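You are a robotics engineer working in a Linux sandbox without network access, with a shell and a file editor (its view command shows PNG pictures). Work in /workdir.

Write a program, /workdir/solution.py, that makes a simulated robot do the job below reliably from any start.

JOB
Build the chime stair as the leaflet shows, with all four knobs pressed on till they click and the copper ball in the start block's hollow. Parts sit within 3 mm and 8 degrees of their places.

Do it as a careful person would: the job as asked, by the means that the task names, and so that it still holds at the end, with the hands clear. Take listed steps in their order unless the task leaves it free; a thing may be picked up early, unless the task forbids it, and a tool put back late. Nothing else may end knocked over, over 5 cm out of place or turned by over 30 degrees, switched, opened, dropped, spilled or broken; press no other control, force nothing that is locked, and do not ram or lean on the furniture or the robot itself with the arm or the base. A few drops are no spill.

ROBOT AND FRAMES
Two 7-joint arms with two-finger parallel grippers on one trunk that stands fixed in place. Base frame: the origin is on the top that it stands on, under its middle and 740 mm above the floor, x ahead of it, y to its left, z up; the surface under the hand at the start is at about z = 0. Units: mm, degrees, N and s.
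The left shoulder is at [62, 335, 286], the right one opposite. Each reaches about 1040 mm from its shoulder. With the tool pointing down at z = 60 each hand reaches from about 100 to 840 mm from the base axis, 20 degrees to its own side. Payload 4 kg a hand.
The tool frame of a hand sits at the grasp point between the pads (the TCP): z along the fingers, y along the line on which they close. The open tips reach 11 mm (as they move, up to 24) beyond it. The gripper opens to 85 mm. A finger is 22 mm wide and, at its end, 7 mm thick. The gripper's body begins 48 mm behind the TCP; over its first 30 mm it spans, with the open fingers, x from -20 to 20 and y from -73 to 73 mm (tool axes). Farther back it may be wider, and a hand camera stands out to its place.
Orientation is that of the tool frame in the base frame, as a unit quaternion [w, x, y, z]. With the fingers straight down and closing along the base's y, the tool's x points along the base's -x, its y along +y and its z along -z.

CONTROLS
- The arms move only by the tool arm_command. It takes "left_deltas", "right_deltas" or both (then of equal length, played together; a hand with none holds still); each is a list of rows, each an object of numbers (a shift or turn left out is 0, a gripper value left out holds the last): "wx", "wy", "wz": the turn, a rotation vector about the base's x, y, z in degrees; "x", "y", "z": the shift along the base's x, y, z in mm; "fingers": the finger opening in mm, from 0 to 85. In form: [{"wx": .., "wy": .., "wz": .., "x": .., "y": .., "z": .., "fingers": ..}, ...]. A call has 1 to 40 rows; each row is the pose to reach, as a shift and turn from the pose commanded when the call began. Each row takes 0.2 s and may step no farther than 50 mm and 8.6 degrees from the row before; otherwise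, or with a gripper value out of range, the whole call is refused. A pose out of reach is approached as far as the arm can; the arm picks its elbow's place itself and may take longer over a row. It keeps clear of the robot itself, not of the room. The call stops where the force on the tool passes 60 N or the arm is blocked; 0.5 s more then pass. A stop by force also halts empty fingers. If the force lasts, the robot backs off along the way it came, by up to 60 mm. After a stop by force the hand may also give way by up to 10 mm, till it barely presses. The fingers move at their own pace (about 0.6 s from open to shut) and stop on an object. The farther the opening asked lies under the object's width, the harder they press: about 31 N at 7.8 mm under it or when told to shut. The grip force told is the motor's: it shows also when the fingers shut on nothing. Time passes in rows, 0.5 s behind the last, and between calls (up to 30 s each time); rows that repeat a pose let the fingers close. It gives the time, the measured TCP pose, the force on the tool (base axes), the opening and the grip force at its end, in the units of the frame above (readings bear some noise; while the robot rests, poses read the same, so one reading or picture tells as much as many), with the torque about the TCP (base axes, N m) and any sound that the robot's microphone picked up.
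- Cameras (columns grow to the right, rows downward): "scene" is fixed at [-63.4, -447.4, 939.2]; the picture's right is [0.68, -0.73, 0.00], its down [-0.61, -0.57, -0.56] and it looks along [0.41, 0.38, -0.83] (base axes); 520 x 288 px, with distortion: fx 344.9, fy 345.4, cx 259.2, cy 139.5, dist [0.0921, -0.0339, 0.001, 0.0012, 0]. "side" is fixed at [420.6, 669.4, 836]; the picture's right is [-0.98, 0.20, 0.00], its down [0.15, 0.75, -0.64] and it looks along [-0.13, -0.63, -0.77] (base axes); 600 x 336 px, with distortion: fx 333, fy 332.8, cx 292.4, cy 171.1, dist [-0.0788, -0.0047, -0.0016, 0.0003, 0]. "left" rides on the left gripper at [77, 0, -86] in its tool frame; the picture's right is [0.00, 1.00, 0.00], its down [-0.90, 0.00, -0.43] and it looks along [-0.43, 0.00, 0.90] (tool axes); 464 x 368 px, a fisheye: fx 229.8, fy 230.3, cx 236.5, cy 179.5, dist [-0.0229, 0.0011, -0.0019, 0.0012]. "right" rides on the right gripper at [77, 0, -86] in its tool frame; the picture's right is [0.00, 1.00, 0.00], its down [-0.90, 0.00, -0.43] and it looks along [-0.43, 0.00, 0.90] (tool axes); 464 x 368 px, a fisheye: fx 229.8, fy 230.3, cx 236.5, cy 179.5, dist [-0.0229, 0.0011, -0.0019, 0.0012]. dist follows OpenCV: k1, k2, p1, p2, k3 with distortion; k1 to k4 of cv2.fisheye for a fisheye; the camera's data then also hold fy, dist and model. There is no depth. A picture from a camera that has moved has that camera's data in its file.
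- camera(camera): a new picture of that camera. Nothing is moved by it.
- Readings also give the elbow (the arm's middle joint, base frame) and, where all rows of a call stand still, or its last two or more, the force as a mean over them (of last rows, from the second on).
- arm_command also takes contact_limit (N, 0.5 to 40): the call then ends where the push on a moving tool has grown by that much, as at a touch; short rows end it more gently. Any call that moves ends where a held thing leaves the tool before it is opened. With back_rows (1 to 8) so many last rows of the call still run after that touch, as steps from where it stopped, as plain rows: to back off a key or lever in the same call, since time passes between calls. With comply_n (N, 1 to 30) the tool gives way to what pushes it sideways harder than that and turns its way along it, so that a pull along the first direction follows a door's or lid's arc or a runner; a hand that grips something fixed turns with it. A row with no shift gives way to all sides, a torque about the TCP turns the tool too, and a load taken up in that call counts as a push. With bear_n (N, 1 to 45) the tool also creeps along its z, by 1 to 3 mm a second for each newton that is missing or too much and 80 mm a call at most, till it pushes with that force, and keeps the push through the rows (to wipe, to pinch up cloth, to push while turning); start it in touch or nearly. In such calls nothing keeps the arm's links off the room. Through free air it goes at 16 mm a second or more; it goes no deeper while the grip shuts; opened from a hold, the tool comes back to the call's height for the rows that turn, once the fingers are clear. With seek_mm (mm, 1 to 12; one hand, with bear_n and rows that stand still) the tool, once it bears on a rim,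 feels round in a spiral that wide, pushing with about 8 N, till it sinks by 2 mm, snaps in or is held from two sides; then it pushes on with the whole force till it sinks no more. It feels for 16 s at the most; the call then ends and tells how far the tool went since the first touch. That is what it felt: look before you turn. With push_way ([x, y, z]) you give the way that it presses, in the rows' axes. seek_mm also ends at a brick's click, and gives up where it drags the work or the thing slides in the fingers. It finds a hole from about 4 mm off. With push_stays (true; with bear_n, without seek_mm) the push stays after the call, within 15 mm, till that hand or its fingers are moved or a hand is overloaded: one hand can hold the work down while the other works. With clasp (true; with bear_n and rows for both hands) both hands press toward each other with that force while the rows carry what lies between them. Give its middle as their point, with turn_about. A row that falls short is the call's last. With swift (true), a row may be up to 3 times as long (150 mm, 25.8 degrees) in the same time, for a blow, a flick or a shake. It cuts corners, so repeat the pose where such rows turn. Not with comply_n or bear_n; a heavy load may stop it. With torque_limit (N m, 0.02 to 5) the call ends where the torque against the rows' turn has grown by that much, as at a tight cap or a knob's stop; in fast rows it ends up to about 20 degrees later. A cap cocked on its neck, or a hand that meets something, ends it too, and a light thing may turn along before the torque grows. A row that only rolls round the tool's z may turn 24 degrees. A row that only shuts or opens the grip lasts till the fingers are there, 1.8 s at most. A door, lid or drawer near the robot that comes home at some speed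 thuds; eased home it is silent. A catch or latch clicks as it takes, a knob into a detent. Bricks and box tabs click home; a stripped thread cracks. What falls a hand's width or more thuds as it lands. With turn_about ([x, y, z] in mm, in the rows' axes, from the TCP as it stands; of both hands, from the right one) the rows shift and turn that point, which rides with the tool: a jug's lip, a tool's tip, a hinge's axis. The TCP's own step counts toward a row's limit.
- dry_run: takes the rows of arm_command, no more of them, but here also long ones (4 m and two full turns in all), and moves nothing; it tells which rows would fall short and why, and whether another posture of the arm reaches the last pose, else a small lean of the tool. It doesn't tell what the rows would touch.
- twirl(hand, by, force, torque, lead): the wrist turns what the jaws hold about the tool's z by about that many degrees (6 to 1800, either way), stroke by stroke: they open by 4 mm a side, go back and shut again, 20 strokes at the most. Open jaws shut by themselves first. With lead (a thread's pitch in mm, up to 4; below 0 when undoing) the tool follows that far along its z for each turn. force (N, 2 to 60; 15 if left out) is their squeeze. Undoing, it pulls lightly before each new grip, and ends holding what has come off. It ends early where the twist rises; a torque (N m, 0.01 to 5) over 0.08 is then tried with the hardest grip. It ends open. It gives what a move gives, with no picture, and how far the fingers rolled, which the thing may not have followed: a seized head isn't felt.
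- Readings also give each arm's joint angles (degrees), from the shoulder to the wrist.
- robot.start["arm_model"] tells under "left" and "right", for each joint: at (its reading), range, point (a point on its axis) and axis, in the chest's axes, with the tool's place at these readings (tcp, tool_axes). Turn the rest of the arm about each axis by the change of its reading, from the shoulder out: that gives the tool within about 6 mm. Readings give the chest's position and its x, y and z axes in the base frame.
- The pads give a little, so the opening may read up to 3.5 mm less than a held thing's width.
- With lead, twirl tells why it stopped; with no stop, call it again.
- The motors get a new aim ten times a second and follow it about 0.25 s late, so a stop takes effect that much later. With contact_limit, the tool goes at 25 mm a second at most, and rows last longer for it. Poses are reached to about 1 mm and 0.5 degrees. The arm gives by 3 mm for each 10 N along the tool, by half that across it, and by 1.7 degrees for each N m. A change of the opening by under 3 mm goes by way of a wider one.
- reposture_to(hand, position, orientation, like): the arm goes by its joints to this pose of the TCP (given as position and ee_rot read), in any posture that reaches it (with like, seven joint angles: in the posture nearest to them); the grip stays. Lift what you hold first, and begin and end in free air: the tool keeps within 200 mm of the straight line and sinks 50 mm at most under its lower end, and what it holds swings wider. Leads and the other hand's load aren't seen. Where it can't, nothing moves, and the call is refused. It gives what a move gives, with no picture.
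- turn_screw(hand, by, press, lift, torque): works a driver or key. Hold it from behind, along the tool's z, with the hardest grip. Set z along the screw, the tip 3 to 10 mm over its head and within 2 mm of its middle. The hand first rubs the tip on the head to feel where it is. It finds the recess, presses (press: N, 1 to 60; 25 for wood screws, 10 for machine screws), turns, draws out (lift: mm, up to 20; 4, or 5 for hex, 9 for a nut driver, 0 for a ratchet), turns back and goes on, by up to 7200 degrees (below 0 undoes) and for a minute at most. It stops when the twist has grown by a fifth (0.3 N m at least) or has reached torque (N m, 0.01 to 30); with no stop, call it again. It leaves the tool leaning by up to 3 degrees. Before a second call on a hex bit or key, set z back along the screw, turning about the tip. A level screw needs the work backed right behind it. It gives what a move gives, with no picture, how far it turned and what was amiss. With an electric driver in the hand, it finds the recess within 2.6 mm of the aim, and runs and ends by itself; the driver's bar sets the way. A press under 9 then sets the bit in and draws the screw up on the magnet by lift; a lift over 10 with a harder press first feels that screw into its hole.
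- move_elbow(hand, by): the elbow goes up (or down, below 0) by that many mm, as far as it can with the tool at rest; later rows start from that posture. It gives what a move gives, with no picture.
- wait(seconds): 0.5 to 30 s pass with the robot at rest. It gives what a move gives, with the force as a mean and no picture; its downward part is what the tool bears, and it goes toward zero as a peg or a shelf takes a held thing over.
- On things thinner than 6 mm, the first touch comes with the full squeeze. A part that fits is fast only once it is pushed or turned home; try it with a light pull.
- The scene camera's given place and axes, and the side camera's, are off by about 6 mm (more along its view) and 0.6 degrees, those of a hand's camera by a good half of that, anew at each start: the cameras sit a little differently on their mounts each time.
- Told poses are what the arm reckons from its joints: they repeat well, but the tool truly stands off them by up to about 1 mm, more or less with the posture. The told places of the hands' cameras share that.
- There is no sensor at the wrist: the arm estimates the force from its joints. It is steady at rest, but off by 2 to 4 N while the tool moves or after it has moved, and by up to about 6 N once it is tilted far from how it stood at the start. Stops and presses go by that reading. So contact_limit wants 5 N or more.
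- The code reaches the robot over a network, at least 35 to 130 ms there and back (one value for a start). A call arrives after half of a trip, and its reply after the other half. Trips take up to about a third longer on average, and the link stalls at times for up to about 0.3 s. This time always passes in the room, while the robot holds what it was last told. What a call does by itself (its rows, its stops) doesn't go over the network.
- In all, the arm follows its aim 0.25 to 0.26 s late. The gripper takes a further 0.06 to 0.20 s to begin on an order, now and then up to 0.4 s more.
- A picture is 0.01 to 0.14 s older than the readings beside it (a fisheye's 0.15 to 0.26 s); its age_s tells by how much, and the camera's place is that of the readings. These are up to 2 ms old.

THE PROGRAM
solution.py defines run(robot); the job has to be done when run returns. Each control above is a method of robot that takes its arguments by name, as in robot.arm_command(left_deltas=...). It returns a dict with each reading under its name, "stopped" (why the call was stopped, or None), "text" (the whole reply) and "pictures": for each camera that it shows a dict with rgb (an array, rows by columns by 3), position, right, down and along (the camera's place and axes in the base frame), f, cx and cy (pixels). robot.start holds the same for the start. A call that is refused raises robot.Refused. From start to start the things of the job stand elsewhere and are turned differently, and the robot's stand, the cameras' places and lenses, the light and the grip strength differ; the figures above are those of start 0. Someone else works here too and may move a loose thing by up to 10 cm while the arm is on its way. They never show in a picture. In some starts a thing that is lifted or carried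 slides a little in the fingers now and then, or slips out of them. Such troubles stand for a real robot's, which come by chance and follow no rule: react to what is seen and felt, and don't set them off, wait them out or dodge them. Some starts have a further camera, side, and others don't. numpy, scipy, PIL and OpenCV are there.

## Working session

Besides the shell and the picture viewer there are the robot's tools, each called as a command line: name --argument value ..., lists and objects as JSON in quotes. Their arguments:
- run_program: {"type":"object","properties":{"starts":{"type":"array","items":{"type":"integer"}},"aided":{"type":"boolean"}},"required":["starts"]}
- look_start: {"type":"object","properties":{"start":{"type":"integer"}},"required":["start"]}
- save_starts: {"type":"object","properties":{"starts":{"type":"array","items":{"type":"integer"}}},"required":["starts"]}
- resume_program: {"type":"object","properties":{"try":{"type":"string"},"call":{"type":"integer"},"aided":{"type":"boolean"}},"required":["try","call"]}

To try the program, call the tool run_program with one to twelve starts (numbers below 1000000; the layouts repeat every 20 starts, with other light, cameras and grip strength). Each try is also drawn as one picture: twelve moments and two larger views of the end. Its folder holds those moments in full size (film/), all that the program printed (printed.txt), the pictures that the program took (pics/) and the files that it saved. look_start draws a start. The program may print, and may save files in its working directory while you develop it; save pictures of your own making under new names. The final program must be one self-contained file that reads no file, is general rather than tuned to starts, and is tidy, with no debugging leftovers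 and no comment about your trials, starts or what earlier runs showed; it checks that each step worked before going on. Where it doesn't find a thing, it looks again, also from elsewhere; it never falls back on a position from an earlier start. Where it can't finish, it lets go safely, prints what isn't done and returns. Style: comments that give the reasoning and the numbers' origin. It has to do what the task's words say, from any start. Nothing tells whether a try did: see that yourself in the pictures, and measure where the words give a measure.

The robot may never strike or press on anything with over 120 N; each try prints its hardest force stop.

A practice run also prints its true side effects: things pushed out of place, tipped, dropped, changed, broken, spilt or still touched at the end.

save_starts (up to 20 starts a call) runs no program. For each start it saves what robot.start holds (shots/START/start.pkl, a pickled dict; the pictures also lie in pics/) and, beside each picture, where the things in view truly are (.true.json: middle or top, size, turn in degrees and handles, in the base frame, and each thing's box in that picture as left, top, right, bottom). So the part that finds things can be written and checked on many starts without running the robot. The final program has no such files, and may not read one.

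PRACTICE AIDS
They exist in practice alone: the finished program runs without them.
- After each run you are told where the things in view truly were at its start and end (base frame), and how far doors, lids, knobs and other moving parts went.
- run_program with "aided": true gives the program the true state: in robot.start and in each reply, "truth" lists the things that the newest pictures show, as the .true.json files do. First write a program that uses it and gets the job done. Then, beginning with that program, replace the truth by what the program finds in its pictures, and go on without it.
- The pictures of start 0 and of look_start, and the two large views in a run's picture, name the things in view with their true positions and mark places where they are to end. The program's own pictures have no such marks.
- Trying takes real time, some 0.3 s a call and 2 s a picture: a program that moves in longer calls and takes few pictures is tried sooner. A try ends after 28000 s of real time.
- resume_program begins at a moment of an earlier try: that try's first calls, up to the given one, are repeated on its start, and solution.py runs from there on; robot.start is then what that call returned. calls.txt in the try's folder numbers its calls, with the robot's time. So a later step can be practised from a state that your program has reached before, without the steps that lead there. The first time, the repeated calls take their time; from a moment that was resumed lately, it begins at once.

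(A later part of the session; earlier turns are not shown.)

```bash
cd /workdir; cat src/a_frames.py src/b_shapes.py
```

```text
"""Build the chime stair with two arms and their hand cameras.

Every part is an edge model. It is found by sweeping that model over the pictures and
measured by fitting it to their edges. Just above its seat, the held part and the work are
measured in one picture, so that the errors of arm and camera cancel; force does the rest.

Lengths are in mm, angles in degrees, forces in N. Poses are 4 x 4 matrices. The parts'
sizes were measured by fitting these same models to close pictures from many sides.
"""
import collections
import functools
import itertools
import math
import re

import cv2
import numpy as np
from numpy.linalg import inv, norm
from scipy.spatial.transform import Rotation


# ---------------------------------------------------------------- poses

X, Y, Z = np.eye(3)


def placed(position, rotation):
    T = np.eye(4)
    T[:3, :3], T[:3, 3] = rotation.as_matrix(), position
    return T


def pose(x=0.0, y=0.0, z=0.0, wx=0.0, wy=0.0, wz=0.0):
    """The pose with this shift and this rotation vector."""
    return placed((x, y, z), Rotation.from_rotvec([wx, wy, wz], degrees=True))


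def numbers(T):
    """The inverse of pose()."""
    return np.r_[T[:3, 3], Rotation.from_matrix(T[:3, :3]).as_rotvec(degrees=True)]


def apply(T, points):
    return np.asarray(points, float) @ T[:3, :3].T + T[:3, 3]


def raised(T, height):
    return pose(z=height) @ T


def bearing(vector):
    """The direction of a vector, seen from above."""
    return math.degrees(math.atan2(vector[1], vector[0]))


def heading(T):
    return bearing(T[:3, 0])


def levelled(T, z):
    return pose(T[0, 3], T[1, 3], z, wz=heading(T))


def apart(A, B):
    """The level distance between two poses."""
    return norm(A[:2, 3] - B[:2, 3])


def turned(A, B):
    """The angle between two poses."""
    return norm(numbers(inv(A) @ B)[3:])


def tilt(T):
    return math.degrees(math.acos(np.clip(T[2, 2], -1, 1)))


def stood(up):
    """The shortest turn that makes the direction `up` point upward."""
    axis = unit(np.cross(up, Z) + 1e-6 * Y)
    return pose(0, 0, 0, *axis * math.degrees(math.acos(np.clip(unit(up)[2], -1, 1))))


def about(point, T):
    """The turn T, made about a point."""
    return pose(*point) @ T @ pose(*-np.asarray(point))


def wrap(angle):
    return (angle + 180) % 360 - 180


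def unit(v):
    return v / (norm(v, axis=-1, keepdims=True) + 1e-12)


def spoke(angle):
    return np.array([math.cos(math.radians(angle)), math.sin(math.radians(angle)), 0.0])


# ---------------------------------------------------------------- shapes

# An edge lies between a face and its neighbour. An OUTLINE shows while just one of the two is
# turned to the camera, a CREASE while both are, and a RIM whenever the face is.
OUTLINE, RIM, CREASE = -1, 0, 1

# Tints: the mix of red, green and blue in which a face stands out from what is beside it.
LIGHT = (0.33, 0.33, 0.33)
DARK = (-0.33, -0.33, -0.33)
PLANK = (1.0, 0.0, -0.3)
WOOD = (0.8, 0.0, -0.8)
GREEN = (-0.5, 1.0, -0.5)
COPPER = (1.0, -0.2, -0.8)


class Shape:
    """Points on a thing's edges, for the cameras, and boxes that fill it, for hiding and
    for collisions. The origin is under its middle. It looks the same after `period` degrees."""

    def __init__(self, period=360, convex=False):
        self.period = period
        self.convex = convex                # if so, it can't hide an edge that faces the camera
        self.edges = np.zeros((0, 13))      # point, face's normal, neighbour's normal, tint, kind
        self.solids = []                    # (pose, half sizes)
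        self.hue = None                     # in degrees, where only its colour tells it from others

    def dot(self, point, face, neighbour, tint, kind):
        self.edges = np.vstack([self.edges, np.r_[point, face, neighbour, tint, kind]])

    def line(self, a, b, face, neighbour, tint, kind, spacing=3.0):
        a, b = np.asarray(a, float), np.asarray(b, float)
        count = max(1, round(norm(b - a) / spacing) - 1)
        for k in range(1, count + 1):
            self.dot(a + (b - a) * k / (count + 1), face, neighbour, tint, kind)

    def rectangle(self, T, a, b, tint, kind, hollow=False, inset=0.0, spacing=3.0):
        """The edge of a face 2a by 2b in the xy plane of T, or of a hollow in that plane."""
        for out, along, far, half in ((X, Y, a, b), (Y, X, b, a)):
            for s in (-1, 1):
                ends = apply(T, [s * far * out + e * (half - inset) * along for e in (-1, 1)])
                outward = T[:3, :3] @ out * (-s if hollow else s)
                self.line(*ends, T[:3, 2], outward, tint, kind, spacing)

    def ring(self, centre, radius, tint, kind, hollow=False, count=16):
        for out in map(spoke, np.arange(count) * 360 / count):
            self.dot(centre + radius * out, Z, -out if hollow else out, tint, kind)

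    def solid(self, xs, ys, zs, T=np.eye(4)):
        spans = np.array([xs, ys, zs], float)
        self.solids.append((T @ pose(*spans.mean(1)), np.ptp(spans, axis=1) / 2))

    def brick(self, a, b, height, tint, creases=None):
        """The edges of a box 2a by 2b that stands on the origin."""
        self.rectangle(pose(z=height), a, b, tint, OUTLINE)
        self.rectangle(pose(wx=180), a, b, tint, OUTLINE)
        if creases:
            self.rectangle(pose(z=height), a, b, creases, CREASE)
        for u, v in itertools.product((-X, X), (-Y, Y)):
            self.line(a * u + b * v, a * u + b * v + height * Z, u, v, tint, OUTLINE)

    def drum(self, x, y, radius, bottom, top, tint=None, lid=True, foot=False):
        """An upright cylinder: as a prism of 24 sides for its edges, and of 8 for its solid."""
        if radius < 4:
            self.solid((x - radius, x + radius), (y - radius, y + radius), (bottom, top))
        else:
            a, b = radius * 0.92, radius * 0.38
            for angle in (0, 45, 90, 135):
                self.solid((-a, a), (-b, b), (bottom, top), pose(x, y, wz=angle))
        if tint is None:
            return
        for angle in range(0, 360, 15):
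            out = spoke(angle)
            low, high = (np.array([x, y, z]) + radius * out for z in (bottom, top))
            self.line(low, high, spoke(angle + 7.5), spoke(angle - 7.5), tint, OUTLINE, 2.5)
            if foot:
                self.dot(low, out, -Z, tint, OUTLINE)
        if lid:
            self.ring((x, y, top), radius, tint, OUTLINE, count=24 if radius > 4 else 12)

    def add(self, other, T):
        """Make another shape, at T, a piece of this one."""
        edges = other.edges.copy()
        edges[:, :3] = apply(T, edges[:, :3])
        for k in (3, 6):
            edges[:, k:k + 3] = edges[:, k:k + 3] @ T[:3, :3].T
        self.edges = np.vstack([self.edges, edges])
        self.solids += [(T @ S, half) for S, half in other.solids]

    def turned_to(self, sight):
        """The edges, each outline with that face first which is turned more towards `sight`."""
        edges = self.edges.copy()
        swap = (edges[:, 12] == OUTLINE) & ((sight * (edges[:, 6:9] - edges[:, 3:6])).sum(1) > 0)
        edges[swap, 3:9] = np.roll(edges[swap, 3:9], 3, axis=1)
        return edges

    def facing(self, eye):
        """The edge points that show from `eye`, if nothing is in the way."""
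        sight = eye - self.edges[:, :3]
        edges = self.turned_to(sight)
        face, neighbour = ((sight * edges[:, k:k + 3]).sum(1) for k in (3, 6))
        return edges[(face > 0) & (neighbour * edges[:, 12] >= 0)]

    def lying(self, up):
        """The pose in which it lies on the origin with its direction `up` upward."""
        T = stood(up)
        x, y, _ = apply(T, self.middle)
        return pose(-x, -y, -apply(T, self.edges[:, :3])[:, 2].min()) @ T

    def middle(self):
        return (self.skin.min(0) + self.skin.max(0)) / 2

    def skin(self):
        """Points all over the solids, close together on the small ones."""
        points = []
        for T, half in self.solids:
            spacing = np.clip(half.min(), 4, 12)
            axes = [np.linspace(-h, h, 2 + int(2 * h / spacing)) for h in half]
            grid = np.stack(np.meshgrid(*axes), -1).reshape(-1, 3)
            points.append(apply(T, grid[(np.abs(grid) > half - 1e-6).any(1)]))
        return np.vstack(points)


class Sphere(Shape):
    def __init__(self, radius, tint):
        super().__init__(period=0, convex=True)
        self.radius = radius
        self.ring((0, 0, radius), radius, tint, RIM, count=24)
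        self.drum(0, 0, radius, 0, 2 * radius)

    def facing(self, eye):
        """A ball's outline is the ring that lies across the line of sight. Its outermost
        0.45 mm mirror the surroundings and so lose their colour."""
        sight = unit(eye - self.radius * Z)
        across = unit(np.cross(sight, [0.6, 0.8, 0.0]))
        edges = self.edges.copy()
        edges[:, 6:9] = self.edges[:, 6:8] @ np.array([across, np.cross(sight, across)])
        edges[:, 3:6] = sight
        edges[:, :3] = self.radius * Z + (self.radius - 0.45) * edges[:, 6:9]
        return edges


BASE_TOP = 22.0
SEAT = 16.0             # height of the floors of grooves and pockets
TRAY_FLOOR, TRAY_RIM, RAILS = 4.0, 10.5, 13.0
STEP = 27.0             # length of a stringer's step; each is 8 lower than the last
WASHER = 2.0            # a bar rests on washers this high
GROOVES = [pose(0, s * 35.3, SEAT, wz=-s * 4.88) for s in (-1, 1)]
BAR_LENGTHS = (150.0, 141.6, 133.6, 122.5, 115.7, 106.1)
BAR_COLOURS = {         # hue and tint
    'red': (2, (1.0, -0.5, -0.5)), 'orange': (27, (0.8, 0.0, -0.8)),
    'yellow': (53, (0.5, 0.5, -1.0)), 'green': (136, (-0.8, 0.8, 0.0)),
    'blue': (220, (-0.8, 0.0, 0.8)), 'purple': (272, (0.2, -0.9, 0.7))}
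EYES = (np.array([-98.0, 0, 57]), np.array([98.0, 0, 0]))       # undersides of a fence's eyes
EYE_HEIGHT = 14.0
POST = 21.8             # a post stands this high over its collar
HOLLOW = 3.0            # depth of the ball's hollow


def step_top(k):
    return 64.0 - 8 * k


def base_shape():
    """x runs from START to END; the grooves draw together towards END."""
    shape = Shape()
    top = pose(z=BASE_TOP)
    shape.rectangle(top, 134.5, 74.5, PLANK, RIM, inset=6, spacing=5)
    for groove in GROOVES:
        shape.rectangle(raised(groove, BASE_TOP - SEAT), 81.5, 6.35, PLANK, RIM, hollow=True)
    shape.rectangle(top @ pose(-106), 22.4, 25.45, PLANK, RIM, hollow=True)
    shape.rectangle(top @ pose(106), 21.4, 25.45, PLANK, RIM, hollow=True)
    shape.solid((-135, 135), (-75, 75), (0, BASE_TOP))
    return shape


def stringer_shape():
    """x runs from the high end to the low one."""
    shape = Shape()
    for k in range(6):
        top, a, b = step_top(k), (k - 3) * STEP, (k - 2) * STEP
        pin = (k - 2.5) * 27.1
        shape.solid((a, b), (-6, 6), (0, top))
        shape.drum(pin, 0, 1.7, top, top + 12)
        shape.ring((pin, 0, top + WASHER), 5.0, DARK, OUTLINE, count=12)
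        shape.ring((pin, 0, top), 5.0, DARK, CREASE, count=12)
        for side in (-Y, Y):
            shape.line((a, 0, top) + 6 * side, (b, 0, top) + 6 * side, Z, side, WOOD, OUTLINE)
            shape.line((a, 0, top) + 6 * side, (b, 0, top) + 6 * side, Z, side, PLANK, CREASE)
            shape.line((a, 0, 0) + 6 * side, (b, 0, 0) + 6 * side, side, -Z, WOOD, OUTLINE, 7)
        shape.line((b, -6, top), (b, 6, top), Z, X, PLANK, CREASE, 2)
    for end, top in ((-X, step_top(0)), (X, step_top(5))):
        foot = 81 * end
        shape.line(foot - 6 * Y, foot + 6 * Y, end, -Z, WOOD, OUTLINE, 2)
        shape.line(foot + (0, -6, top), foot + (0, 6, top), Z, end, WOOD, OUTLINE, 2)
        for side in (-Y, Y):
            shape.line(foot + 6 * side, foot + 6 * side + top * Z, end, side, WOOD, OUTLINE)
    shape.line((-81, -6, step_top(0)), (-81, 6, step_top(0)), Z, -X, PLANK, CREASE, 2)
    return shape


def bar_shape(k, hue, tint):
    """The bar for step k; it is long along y, and its holes match the pins on that step."""
    shape = Shape(period=180)
    shape.hue, half = hue, BAR_LENGTHS[k] / 2
    shape.brick(11, half, 5, tint)
    shape.solid((-11, 11), (-half, half), (0, 5))
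    for s in (-1, 1):
        shape.ring((0, s * (35.35 - (k - 2.5) * 2.305), 5), 2.55, DARK, RIM, count=12)
    return shape


def add_posts(shape, x, foot, collar):
    """Two posts, each with a collar on which a fence's eye rests."""
    for y in (-16, 16):
        shape.drum(x, y, 7, foot, collar)
        shape.ring((x, y, collar), 7, LIGHT, RIM)
        shape.drum(x, y, 3, collar, collar + POST - 1, LIGHT, lid=False)
        shape.ring((x, y, collar + POST - 0.5), 2.8, LIGHT, OUTLINE, count=12)


def block_shape():
    shape = Shape()
    shape.brick(22, 25, 78, LIGHT, creases=LIGHT)
    shape.solid((-22, 22), (-25, 25), (0, 78))
    shape.ring((-12, 0, 78), 6.6, LIGHT, RIM, hollow=True)
    add_posts(shape, 8, 78, 84.7)
    return shape


def box_shape():
    shape = Shape()
    shape.brick(21, 25, 25, LIGHT, creases=LIGHT)
    shape.rectangle(pose(z=25), 18, 22, LIGHT, RIM, hollow=True)
    for s in (-1, 1):
        shape.solid((s * 18, s * 21), (-25, 25), (0, 25))
        shape.solid((-21, 21), (s * 22, s * 25), (0, 25))
    shape.solid((-21, 21), (-25, 25), (0, 3))
    add_posts(shape, -8, 3, 27.7)
    return shape


def fence_shape():
    """Two eyes and, between them, a rail 8 by 8 that falls by 0.29 for each mm."""
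    shape = Shape()
    for x, y, z in EYES:
        shape.drum(x, y, 7, z, z + EYE_HEIGHT, GREEN, foot=True)
        shape.ring((x, y, z + EYE_HEIGHT), 3.4, GREEN, RIM, hollow=True, count=12)
    slope = pose(0, 0, 36, wy=math.degrees(math.atan(0.29)))
    shape.solid((-95, 95), (-4, 4), (-3.9, 3.9), slope)
    up = slope[:3, 2]
    for side in (-Y, Y):
        for level, faces in ((3.9, (up, side)), (-3.9, (side, -up))):
            ends = apply(slope, [(x, 0, level) + 4 * side for x in (-92, 92)])
            shape.line(*ends, *faces, GREEN, OUTLINE, 4)
    return shape


def fence_stand_shape():
    """The two pegs on which a fence waits; its origin is the fence's."""
    shape = Shape()
    for x, y, z in EYES:
        shape.drum(x, y, 7, -6, z - 2)
        shape.drum(x, y, 1.5, z, z + 10)
    return shape


def knob_shape():
    shape = Shape(period=0, convex=True)
    shape.drum(0, 0, 7.5, 0, 13, DARK, foot=True)
    return shape


def leaflet_shape():
    """An A3 sheet on a wedge that leans it back by 30 degrees; the origin is its foot."""
    shape = Shape()
    sheet = pose(wy=-60) @ pose(148.5)
    shape.rectangle(sheet, 148.5, 210, LIGHT, RIM, spacing=10)
    shape.edges = shape.edges[shape.edges[:, 2] < 200]
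    shape.solid((-148.5, 148.5), (-210, 210), (-120, 0), sheet)
    shape.solid((90, 200), (-210, 210), (0, 150))
    return shape


def walls_shape():
    """The two walls that meet at the table's far right corner."""
    shape = Shape()
    shape.solid((0, 300), (-300, 1500), (0, 1500))
    shape.solid((-1000, 300), (-300, 0), (0, 1500))
    return shape


def tray_shape(a, b, tint):
    """A tray 2a by 2b: a floor and a thin rim."""
    shape = Shape(period=180)
    shape.rectangle(pose(z=TRAY_RIM), a, b, tint, OUTLINE, inset=6, spacing=8)
    shape.solid((-a, a), (-b, b), (0, TRAY_FLOOR))
    for angle, far, half in ((0, a, b), (90, b, a), (180, a, b), (270, b, a)):
        side = pose(wz=angle)
        foot = apply(side, [(far, 6 - half, 0), (far, half - 6, 0)])
        shape.line(*foot, side[:3, 0], -Z, tint, OUTLINE, 8)
        shape.solid((far - 3, far), (-half, half), (0, TRAY_RIM), side)
    return shape


def pale_tray_shape():
    """Two rails run along it, on which the bars lie."""
    shape = tray_shape(143, 143, LIGHT)
    for y in (-81, -41):
        shape.solid((-140, 140), (y - 3, y + 3), (0, RAILS))
    return shape


def mounts_shape():
    """The table, the robot's trunk with its pole, and the columns of the two arms."""
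    shape = Shape()
    shape.solid((-200, 1200), (-1200, 1200), (-100, 0))
    shape.drum(0, 0, 54, 0, 140)
    shape.drum(-10, 0, 35, 0, 900)
    for y in (-330, 330):
        shape.drum(60, y, 54, 0, 340)
    return shape


def link_shape(length):
    """A link is 46 in radius; the rest is the room that one arm leaves the other."""
    shape = Shape()
    shape.drum(0, 0, 100, -60, length + 60)
    return shape


def idle_hand_shape():
    """All that a hand and its camera take up, and 35 to spare."""
    shape = Shape()
    shape.drum(0, 0, 135, -365, 25)
    return shape


def tip_reach(gap):
    """How far the finger tips stand beyond the TCP: they swing on links 57 mm long."""
    return math.sqrt(57.15 ** 2 - (gap / 2 - 5.2) ** 2) - 32.8


@functools.lru_cache(maxsize=None)
def hand_shape(gap):
    """Gripper, camera and wrist, in the tool's frame."""
    shape = Shape()
    tip, pad = tip_reach(gap), gap / 2
    for s in (-1, 1):
        shape.solid((-11, 11), (s * pad, s * (pad + 7)), (tip - 6, tip))
        shape.solid((-11, 11), (s * pad, s * (pad + 13.5)), (tip - 40, tip - 6))
        shape.solid((-16, 16), (s * (pad + 3), s * (pad + 27)), (tip - 62, tip - 36))
        shape.solid((-20, 20), (s * (pad / 2 + 4), s * (pad / 2 + 50)), (-60, tip - 58))
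    shape.solid((-20, 20), (-73, 73), (-85, -55))
    shape.solid((-56, 98), (-22, 22), (-122, -84))
    shape.solid((-48, 80), (-48, 48), (-172, -138))
    shape.drum(0, 0, 46, -365, -80)
    return shape


class Solids:
    """The solids of several (shape, pose) pairs, ready for tests with many points."""

    def __init__(self, placed):
        solids = [(T @ S, half) for shape, T in placed for S, half in shape.solids]
        self.centre = np.array([T[:3, 3] for T, _ in solids]).reshape(-1, 3)
        self.axes = np.array([T[:3, :3] for T, _ in solids]).reshape(-1, 3, 3)
        self.half = np.array([half for _, half in solids]).reshape(-1, 3)

    def near(self, low, high):
        """Those that may reach into the box between two corners."""
        extent = np.einsum('kij,kj->ki', np.abs(self.axes), self.half)
        some = ((self.centre + extent > low) & (self.centre - extent < high)).all(1)
        return self.centre[some, None], self.axes[some], self.half[some, None]

    def clearance(self, points, enough):
        """The least distance from the points to a solid (below 0: inside), up to `enough`."""
        least = enough
        for centre, axes, half in zip(*self.near(points.min(0) - enough, points.max(0) + enough)):
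            out = np.abs((points - centre) @ axes) - half
            worst = out.max(1)
            close = worst < least
            if close.any():
                outside = norm(np.maximum(out[close], 0), axis=1)
                least = min(least, (outside + np.minimum(worst[close], 0)).min())
        return least

    def hide(self, points, eye, margin):
        """Which points are hidden from `eye` by a solid that is grown by `margin`."""
        ends = np.vstack([points, eye])
        centre, axes, half = self.near(ends.min(0) - 2, ends.max(0) + 2)
        start = (points - centre) @ axes
        way = (eye - centre) @ axes - start + 1e-9
        a, b = (-half - margin - start) / way, (half + margin - start) / way
        enter, leave = np.minimum(a, b).max(2), np.maximum(a, b).min(2)
        return ((enter < leave) & (leave > 0) & (enter < 1)).any(0)


class Relief:
    """A map of how high the things stand, each grown by `margin` to all sides. It leaves out
    those that are too tall to pass over."""

    CELL, FIRST = 4.0, np.array([-400.0, -1100.0])

    def __init__(self, placed, margin):
        self.heights = np.zeros((350, 550), np.float32)
        solids = Solids(placed)
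        for centre, axes, half in zip(solids.centre, solids.axes, solids.half + self.CELL / 2):
            extent = np.abs(axes) @ half
            if self.CELL < centre[2] + extent[2] < 300:
                (i0, i1), (j0, j1) = self.cells(np.array([centre - extent, centre + extent]))
                cells = np.dstack(np.mgrid[i0:i1 + 1, j0:j1 + 1]) * self.CELL + self.FIRST
                start = cells @ axes[:2] - centre @ axes        # upright lines through the cells
                a, b = ((s * half - start) / (axes[2] + 1e-9) for s in (-1, 1))
                enter, leave = np.minimum(a, b).max(2), np.maximum(a, b).min(2)
                patch = self.heights[i0:i1 + 1, j0:j1 + 1]
                patch[:] = np.maximum(patch, (leave - self.CELL / 2) * (enter < leave))
        disc = cv2.getStructuringElement(cv2.MORPH_ELLIPSE, [2 * round(margin / self.CELL) + 1] * 2)
        self.heights = cv2.dilate(self.heights, disc)

    def cells(self, points):
        cells = np.round((points[:, :2] - self.FIRST) / self.CELL).astype(int)
        return tuple(np.clip(cells, 0, np.array(self.heights.shape) - 1).T)

    def under(self, points):
        return self.heights[self.cells(points)]
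```

```bash
cd /workdir; cat src/c_vision.py src/d_arm.py
```

```text
# ---------------------------------------------------------------- vision

CAMERA = pose(77, 0, -86, wy=-25.5) @ pose(wz=90)       # a hand camera, in its tool's frame


class Guess:
    """A pose to be fitted, and how far it may be off along and about the axes of `pivot`,
    a frame that rides with it."""

    def __init__(self, T, spread, pivot=np.eye(4)):
        self.pivot = pivot
        self.frame = self.prior = T @ pivot
        self.spread = np.array(spread, float)

    @property
    def T(self):
        return self.frame @ inv(self.pivot)

    def strayed(self):
        return numbers(inv(self.prior) @ self.frame)


class View:
    """A picture of a hand's fisheye camera."""

    def __init__(self, picture, tcp, mount, gap):
        self.focal = np.array([picture['f'], picture['fy']])
        self.middle = np.array([picture['cx'], picture['cy']])
        self.distortion = np.array(picture['dist'], float)
        # The camera's axes are told more finely than the tool's; the place is the tool's.
        axes = np.array([picture['right'], picture['down'], picture['along']]).T
        self.tool = placed(tcp, Rotation.from_matrix(axes @ CAMERA[:3, :3].T))
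        self.mount = mount                  # how the camera truly sits, against its told place
        self.error = Guess(np.eye(4), [0.4] * 3 + [0.08] * 3)       # the arm's own error here
        rgb = np.asarray(picture['rgb'], np.float32)
        self.light = rgb * rgb / 255        # blurred edges are even-sided only in linear light
        self.log = np.log(rgb + 8)          # steps in this don't depend on lamp or colour cast
        self.free = self.free_area(gap)

    @property
    def T(self):
        return self.tool @ CAMERA @ self.error.T @ self.mount.T

    @property
    def eye(self):
        return self.T[:3, 3]

    def project(self, points):
        q = apply(inv(self.T), points)
        r = np.hypot(q[..., 0], q[..., 1]) + 1e-9
        angle = np.arctan2(r, q[..., 2])
        bent = angle * np.polyval(np.r_[self.distortion[::-1], 1], angle * angle)
        return q[..., :2] * (bent / r)[..., None] * self.focal + self.middle

    def free_area(self, gap):
        """The pixels inside the lens's circle that don't show the hand itself."""
        free = np.zeros(self.log.shape[:2], np.uint8)
        cv2.circle(free, tuple(int(v) for v in self.middle), int(1.05 * self.focal[0]), 1, -1)
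        free[:3] = free[-3:] = free[:, :3] = free[:, -3:] = 0
        corners = np.array(list(itertools.product((-1, 0, 1), repeat=3)))
        for T, half in hand_shape(round(gap)).solids[:9]:
            pixels = self.project(apply(self.tool @ T, corners * half))
            cv2.fillConvexPoly(free, cv2.convexHull(pixels.round().astype(np.int32)), 0)
        return cv2.erode(free, np.ones((7, 7), np.uint8))

    def sample(self, image, pixels, mode=cv2.INTER_LINEAR):
        return cv2.remap(image, pixels.astype(np.float32), None, mode)

    def shows(self, points):
        pixels = self.project(np.reshape(points, (-1, 1, 3)))
        return self.sample(self.free, pixels, cv2.INTER_NEAREST)[:, 0] > 0

    def hue_miss(self, shape, T):
        """How far the hue of a shape's middle is from what it should be. Where a channel is
        burnt out, the hue is false; so the dimmer half of the points is asked."""
        points = apply(T, shape.skin * [0.6, 0.8, 1])
        points = points[self.shows(points)]
        if len(points) < len(shape.skin) / 4:
            return math.nan
        rgb = np.sqrt(self.sample(self.light, self.project(points[:, None]))[:, 0])
        dim = np.median(rgb[rgb.max(1) <= np.median(rgb.max(1))], axis=0)
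        return abs(wrap(cv2.cvtColor(dim[None, None], cv2.COLOR_RGB2HSV)[0, 0, 0] - shape.hue))

    def shade(self, points, T, others):
        """How much darker than their mean some points of a level face show, if the face is at T;
        None unless all of it is in view, and at 20 degrees or more."""
        points = apply(T, points)
        if (unit(self.eye - points[0]) @ T[:3, 2] < 0.34 or not self.shows(points).all()
                or others.hide(points, self.eye, -0.5).any()):
            return None
        light = self.sample(self.log, self.project(points[:, None]))[:, 0].mean(1)
        return light.mean() - light

    def table_corner(self):
        """The table is bluer than the walls, by 4 to 10 percent. Ahead and to the right, find
        where that ends. None if the picture doesn't show it."""
        xs, ys = np.arange(150.0, 900, 5), np.arange(-200.0, -900, -5)
        pixels = self.project(np.dstack([*np.meshgrid(xs, ys), np.zeros((len(ys), len(xs)))]))
        blue = self.sample(self.log @ np.float32([-1, 0.5, 0.5]), pixels)
        free = self.sample(self.free, pixels, cv2.INTER_NEAREST) > 0

        def foot(ticks, lines, masks):
            # The upper quartile of a line is the table's, even if a tray lies across most of it.
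            profile = [np.percentile(line[mask], 75) if mask.sum() > 8 else math.nan
                       for line, mask in zip(lines, masks)]
            fall = np.nan_to_num(np.convolve(profile, [-1] * 6 + [1] * 6, 'valid') / 6)
            steps = np.flatnonzero(fall > 0.02)         # the last one is the wall's
            return ticks[steps[-1] + 2] if len(steps) else None

        y = foot(ys, blue[:, xs < 650], free[:, xs < 650])
        if y is None:
            return None
        rows = (ys > y + 20) & (ys < y + 250)
        x = foot(xs[xs > 600], blue[rows][:, xs > 600].T, free[rows][:, xs > 600].T)
        return None if x is None else pose(x, y)

    def find_edges(self, shape, T, others, reach):
        """Look across each visible edge of a shape, within `reach` pixels, for the step in its
        tint. Gives the points, the edges' normals in the picture, the offsets in pixels, and
        weights from 0 (no step) to 1 (a step of about a fifth of the brightness)."""
        edges = shape.facing(apply(inv(T), self.eye))
        points = apply(T, edges[:, :3])
        face, out = edges[:, 3:6] @ T[:3, :3].T, edges[:, 6:9] @ T[:3, :3].T
        pixels = self.project(points)
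        along = self.project(points + unit(np.cross(face, out))) - pixels
        seen = self.shows(points) & (norm(along, axis=1) > 0.2)
        seen[seen] = ~others.hide(points[seen], self.eye, np.array([1.2, 1.2, -1.0]))
        if not shape.convex:
            seen[seen] = ~Solids([(shape, T)]).hide(points[seen], self.eye, -0.5)
        if not seen.any():
            return np.zeros((0, 3)), np.zeros((0, 2)), np.zeros(0), np.zeros(0)
        edges, points, pixels, along = edges[seen], points[seen], pixels[seen], unit(along[seen])
        normal = along[:, ::-1] * [-1, 1]
        normal *= np.sign(((self.project(points + out[seen]) - pixels) * normal).sum(1))[:, None]

        at = np.arange(-reach - 2, reach + 2.01, 0.5)
        across = pixels[:, None] + at[:, None] * normal[:, None]
        # On the shiny ball, the highlight would outweigh the outline in linear light.
        shiny = isinstance(shape, Sphere)
        image = self.log if shiny else self.light
        colour = sum(self.sample(image, across + k * along[:, None]) for k in (-1.2, 0, 1.2))
        value = (colour * edges[:, None, 9:12]).sum(2)
        fall = value[:, :-4] + value[:, 1:-3] - value[:, 3:-1] - value[:, 4:]
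        at = at[2:-2]
        peak = (fall[:, 1:-1] >= fall[:, :-2]) & (fall[:, 1:-1] > fall[:, 2:])
        liking = np.where(peak, fall[:, 1:-1] * np.exp(-(at[1:-1] / reach) ** 2), 0)
        rows, best = np.arange(len(points)), liking.argmax(1) + 1
        before, top, after = (fall[rows, best + k] for k in (-1, 0, 1))
        offset = at[best] + 0.25 * (before - after) / np.minimum(before - 2 * top + after, -1e-6)
        contrast = top / (3 if shiny else colour[rows, best + 2].mean(1) + 10)
        weight = np.clip(contrast / 0.25 - 0.15, 0, 1) * (liking.max(1) > 0)
        return points, normal, np.where(weight > 0, offset, 0), weight

    def sweep(self, shape, centre, radius, z, yaws=None, keep=4):
        """Slide and turn a shape's level edges over the plane at height z, within a square
        round `centre`. Gives the poses that match best."""
        edges = shape.turned_to(Z)
        edges = edges[(edges[:, 5] > 0.05) & (edges[:, 8] < 0.3) | (edges[:, 8] < -0.95)]
        edges = edges[::1 + len(edges) // 260]
        size = norm(edges[:, :2], axis=1).max()
        cell = float(np.clip(size / 20, 1.5, 4))
        cells, rim = 2 * int(radius / cell) + 1, int(size / cell) + 2
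        ticks = (np.arange(cells + 2 * rim) - rim - cells // 2) * cell
        gx, gy = np.meshgrid(centre[0] + ticks, centre[1] + ticks)
        # An edge at the foot of a side shows on the camera's side, like a crease at its top.
        foot = edges[:, 8] < -0.95
        normals = np.where(foot[:, None], edges[:, 3:5], edges[:, 6:8])
        kinds = np.where(foot, CREASE, edges[:, 12])
        slopes, answers = {}, {}

        def answer(level, tint, kind, sector):
            """Real part: the step in this direction. Imaginary part: whether it is in view."""
            if (level, tint) not in slopes:
                pixels = self.project(np.dstack([gx, gy, np.full_like(gx, z + level)]))
                image = self.sample(self.log @ np.float32(tint), pixels)
                slopes[level, tint] = (np.gradient(cv2.GaussianBlur(image, (0, 0), 0.8)),
                                       self.sample(self.free, pixels, cv2.INTER_NEAREST) > 0)
            if (level, tint, kind, sector) not in answers:
                (dy, dx), free = slopes[level, tint]
                nx, ny, _ = spoke(sector * 22.5)
                free = free & (kind * (nx * (self.eye[0] - gx) + ny * (self.eye[1] - gy)) >= 0)
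                step = np.tanh(-(nx * dx + ny * dy) / 0.08)
                answers[level, tint, kind, sector] = (free * (step + 1j)).astype(np.complex64)
            return answers[level, tint, kind, sector]

        if yaws is None:
            yaws = np.arange(0, max(shape.period, 1), min(10, 80 * cell / size))
        keys = [(4 * round(e[2] / 4), tuple(e[9:12]), kind) for e, kind in zip(edges, kinds)]
        best, best_yaw = np.full((cells, cells), -1.0), np.zeros((cells, cells))
        for yaw in yaws:
            places = (apply(pose(wz=yaw), edges[:, :3]) / cell).round().astype(int) + rim
            sectors = np.round((np.degrees(np.arctan2(*normals.T[::-1])) + yaw) / 22.5) % 16
            total = np.zeros((cells, cells), np.complex64)
            for (i, j, _), key, sector in zip(places, keys, sectors):
                total += answer(*key, sector)[j:j + cells, i:i + cells]
            score = total.real / (total.imag + 0.2 * len(edges))
            best_yaw[score > best] = yaw
            best = np.maximum(best, score)
        found = []
        for _ in range(keep):
            j, i = np.unravel_index(best.argmax(), best.shape)
            if best[j, i] > 0.15:
                found.append(pose(gx[0, i + rim], gy[j + rim, 0], z, wz=best_yaw[j, i]))
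            cv2.circle(best, (int(i), int(j)), int(min(size + 3, 20) / cell), -1, -1)
        return found


def fit(views, things, others=(), reaches=(5, 3, 2, 1.5), calibrate=False):
    """Move the guesses in `things`, a list of (shape, Guess), until their edges lie on those
    in the views: robust Gauss-Newton, with a search that narrows from round to round.
    `others` are (shape, pose) pairs that may stand in the way. With `calibrate`, the camera's
    mount and the arm's error in each view are fitted too.
    Gives for each thing the share of its visible edge points that were met; a thing of which
    little is in view gets a low share."""
    guesses = [guess for _, guess in things]
    if calibrate:
        guesses += [view.error for view in views] + list({view.mount for view in views})
    column = {guess: 6 * k for k, guess in enumerate(guesses)}
    # Blur and shadows make a thing look a little fatter or leaner than it is, which must not be
    # taken for its distance. So each gets one more unknown: that growth, of 0.3 pixels or so.
    growth = np.zeros(len(things))
    stiffness = np.concatenate([*(guess.spread for guess in guesses), growth + 0.3]) ** -2.0
    for reach in reaches:
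        slopes, offsets, weights, owners = [], [], [], []
        for k, (shape, guess) in enumerate(things):
            rest = Solids([*others, *((s, g.T) for s, g in things if g is not guess)])
            for view in views:
                points, normal, offset, weight = view.find_edges(shape, guess.T, rest, reach)
                pixels = view.project(points)
                pull = np.stack([((view.project(points + 0.1 * axis) - pixels) * normal).sum(1)
                                 for axis in (X, Y, Z)], 1) / 0.1
                slope = np.zeros((len(points), len(stiffness)))
                slope[:, k - len(things)] = 1
                for link, T, sign in ((guess, guess.frame, 1), (view.error, view.T, -1),
                                      (view.mount, view.T, -1)):
                    if link in column:
                        lever = np.radians(np.cross(points - T[:3, 3], pull))
                        slope[:, column[link]:column[link] + 6] = sign * np.hstack(
                            [pull @ T[:3, :3], lever @ T[:3, :3]])
                slopes.append(slope)
                offsets.append(offset)
                weights.append(weight)
                owners.append(np.full(len(points), k))
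        J, offset, weight, owner = map(np.concatenate, (slopes, offsets, weights, owners))
        strayed = np.concatenate([*(guess.strayed() for guess in guesses), growth])
        step, miss = np.zeros(len(stiffness)), offset * 0
        for _ in range(8):
            # Neighbouring points share their errors, so each counts as good to 0.7 pixels only.
            trust = weight / (1 + (miss / max(0.4, reach / 5)) ** 2) / 0.7 ** 2
            step = np.linalg.solve(J.T @ (J * trust[:, None]) + np.diag(stiffness),
                                   J.T @ (trust * offset) - stiffness * strayed)
            miss = offset - J @ step
        for guess in guesses:
            guess.frame = guess.frame @ pose(*step[column[guess]:column[guess] + 6])
    met = np.minimum(2 * weight, 1) * (np.abs(miss) < 0.8)
    return [met[owner == k].sum() / ((owner == k).sum() + np.clip(len(shape.edges) / 20, 8, 15))
            for k, (shape, _) in enumerate(things)]


# ---------------------------------------------------------------- arms

class Trouble(Exception):
    """A step didn't go as planned."""


# From the robot's arm model: the links from shoulder to elbow, to wrist, to TCP.
UPPER_ARM, FOREARM, HAND = 421.0, 314.5, 310.0

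OPEN_BY = 13            # the fingers pass a part this much wider than it is
SQUEEZE = 8             # asking for this much less than the width gives the full 31 N


def downward(x, y, z, facing):
    """The tool pointing down, with its camera on the side that `facing` tells."""
    return pose(x, y, z, wz=facing) @ pose(wx=180)


class Arm:
    def __init__(self, robot, side):
        self.robot, self.side = robot, side
        self.sign = 1 if side == 'left' else -1
        self.shoulder = np.array([60.0, 330 * self.sign, 286])
        self.mount = Guess(np.eye(4), [4] * 3 + [0.5] * 3)
        self.load = None                    # the part in its fingers
        self.read(robot.start)

    def read(self, reply):
        w, x, y, z = reply[self.side + '_ee_rot']
        self.T = placed(reply[self.side + '_position'], Rotation.from_quat([x, y, z, w]))
        self.gap = reply[self.side + '_finger_gap']
        self.clicked = bool(re.search('heard:.*(snap|click)', reply['text']))
        self.force = np.array(reply[self.side + '_contact_force'])  #DBG
        log(self, reply)  #DBG
        if self.load and not self.holds(self.load.grip):
            self.load.last_seen, self.load.strayed = self.T @ self.load.held, True
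            self.load = None
            self.look()  #DBG
            raise Trouble('it slipped out of the fingers')
        return reply.get('stopped')

    def call(self, control, **arguments):
        """Use one of the robot's controls. Tells why it stopped early, if it did."""
        try:
            return self.read(getattr(self.robot, control)(**arguments))
        except self.robot.Refused as refusal:
            raise Trouble(f'the robot refused a move ({refusal})') from None

    def holds(self, grip):
        """The pads give, so the opening reads up to 3.5 mm under the width."""
        return -4.5 < self.gap - grip.width < 2.5

    def posture(self, T):
        """The joint angles for a pose with the elbow straight up, where it is clear of the
        walls and the work; None if that needs a joint within a few degrees of its end."""
        wrist = T[:3, 3] - HAND * T[:3, 2] - self.shoulder
        cosine = (wrist @ wrist - UPPER_ARM ** 2 - FOREARM ** 2) / (2 * UPPER_ARM * FOREARM)
        if not -0.8 < cosine < 0.93:
            return None
        elbow = math.acos(cosine)
        lift = (math.atan2(math.hypot(*wrist[:2]), wrist[2])
                - math.atan2(FOREARM * math.sin(elbow), UPPER_ARM + FOREARM * cosine))
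        swing, lift, elbow = np.degrees([math.atan2(wrist[1], wrist[0]), lift, elbow])
        R = (pose(wz=swing) @ pose(wy=lift + elbow))[:3, :3].T @ T[:3, :3]
        twist, bend, roll = np.degrees([math.atan2(R[1, 2], R[0, 2]), math.acos(R[2, 2]),
                                        math.atan2(R[2, 1], -R[2, 0])])
        s = self.sign
        joints = np.array([-s * swing, lift, 0, elbow, s * twist, bend, wrap(s * roll + 180)])
        if abs(swing) > 130 or abs(twist) > 110 or not 12 < bend < 112 or abs(joints[6]) > 166:
            return None
        return joints

    def links(self, joints):
        """The poses of upper arm, forearm and tool: the inverse of posture()."""
        swing, lift, _, elbow, twist, bend, roll = joints
        s = self.sign
        upper = pose(*self.shoulder, wz=-s * swing) @ pose(wy=lift)
        fore = upper @ pose(z=UPPER_ARM, wy=elbow)
        wrist = fore @ pose(z=FOREARM, wz=s * twist) @ pose(wy=bend)
        return upper, fore, wrist @ pose(z=HAND, wz=s * roll - 180)

    def body(self, T):
        """The arm with its tool at T, as (shape, pose) pairs."""
        shapes = link_shape(UPPER_ARM), link_shape(FOREARM), idle_hand_shape()
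        return list(zip(shapes, self.links(self.posture(T))))

    def command(self, rows, fingers=None, **options):
        keys = ('x', 'y', 'z', 'wx', 'wy', 'wz')
        grip = {} if fingers is None else {'fingers': float(fingers)}
        options[self.side + '_deltas'] = [dict(zip(keys, map(float, row)), **grip) for row in rows]
        note('cmd', len(rows), np.round(rows[-1], 2), fingers, {k: v for k, v in options.items() if 'deltas' not in k})  #DBG
        return self.call('arm_command', **options)

    def glide(self, shift, turn=(0, 0, 0), step=25.0, **options):
        """A straight move in rows of at most `step` mm, and one more to settle."""
        count = min(39, max(1, math.ceil(norm(shift) / step), math.ceil(norm(turn) / 8)))
        rows = [np.r_[shift, turn] * min(k / count, 1) for k in range(1, count + 2)]
        return self.command(rows, **options)

    def move(self, goal, **options):
        turn = Rotation.from_matrix(goal[:3, :3] @ self.T[:3, :3].T).as_rotvec(degrees=True)
        stopped = self.glide(goal[:3, 3] - self.T[:3, 3], turn, **options)
        if not stopped and norm(goal[:3, 3] - self.T[:3, 3]) > 6:
            raise Trouble('the arm fell short')
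        return stopped

    def descend(self, goal, step=5):
        """Go down to where nothing should be, ready to stop at a touch."""
        stopped = self.move(goal, step=step, contact_limit=10)
        if stopped and self.T[2, 3] > goal[2, 3] + 2:
            raise Trouble('something is in the way')
        return stopped

    def trim(self, position, point=(0, 0, 0), within=0.3):
        """Friction in the joints leaves the tool half a mm off or more. Nudge it until `point`,
        which rides with it, is at `position`."""
        for _ in range(4):
            miss = position - apply(self.T, point)
            if norm(miss[:2]) < within and abs(miss[2]) < 0.8:
                return
            self.glide(0.7 * miss)

    def swing(self, goal):
        """Go by the joints. Unlike long rows, this doesn't let the elbow wander off."""
        x, y, z, w = Rotation.from_matrix(goal[:3, :3]).as_quat().tolist()
        note('swing', numbers(goal)[:3].round(), round(heading(goal)), self.posture(goal).round())  #DBG
        stopped = self.call('reposture_to', hand=self.side, position=goal[:3, 3].tolist(),
                            orientation=[w, x, y, z], like=self.posture(goal).tolist())
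        if stopped:
            raise Trouble(stopped)

    def fingers(self, gap):
        self.command(np.zeros((2, 6)), fingers=gap)

    def let_go(self):
        """Open the fingers by less than they took to pass the part, and lift them clear."""
        part, self.load = self.load, None
        self.fingers(part.grip.width + OPEN_BY - 3)
        self.glide(55 * Z, step=12)

    def look(self):
        """The arm creeps on for a moment after a move, and a picture is a quarter second old."""
        self.call('wait', seconds=0.5)
        picture = self.robot.camera(camera=self.side)['pictures'][self.side]
        view = View(picture, self.T[:3, 3], self.mount, self.gap)
        keep(view, self, picture)  #DBG
        self.T = view.tool
        return view
```

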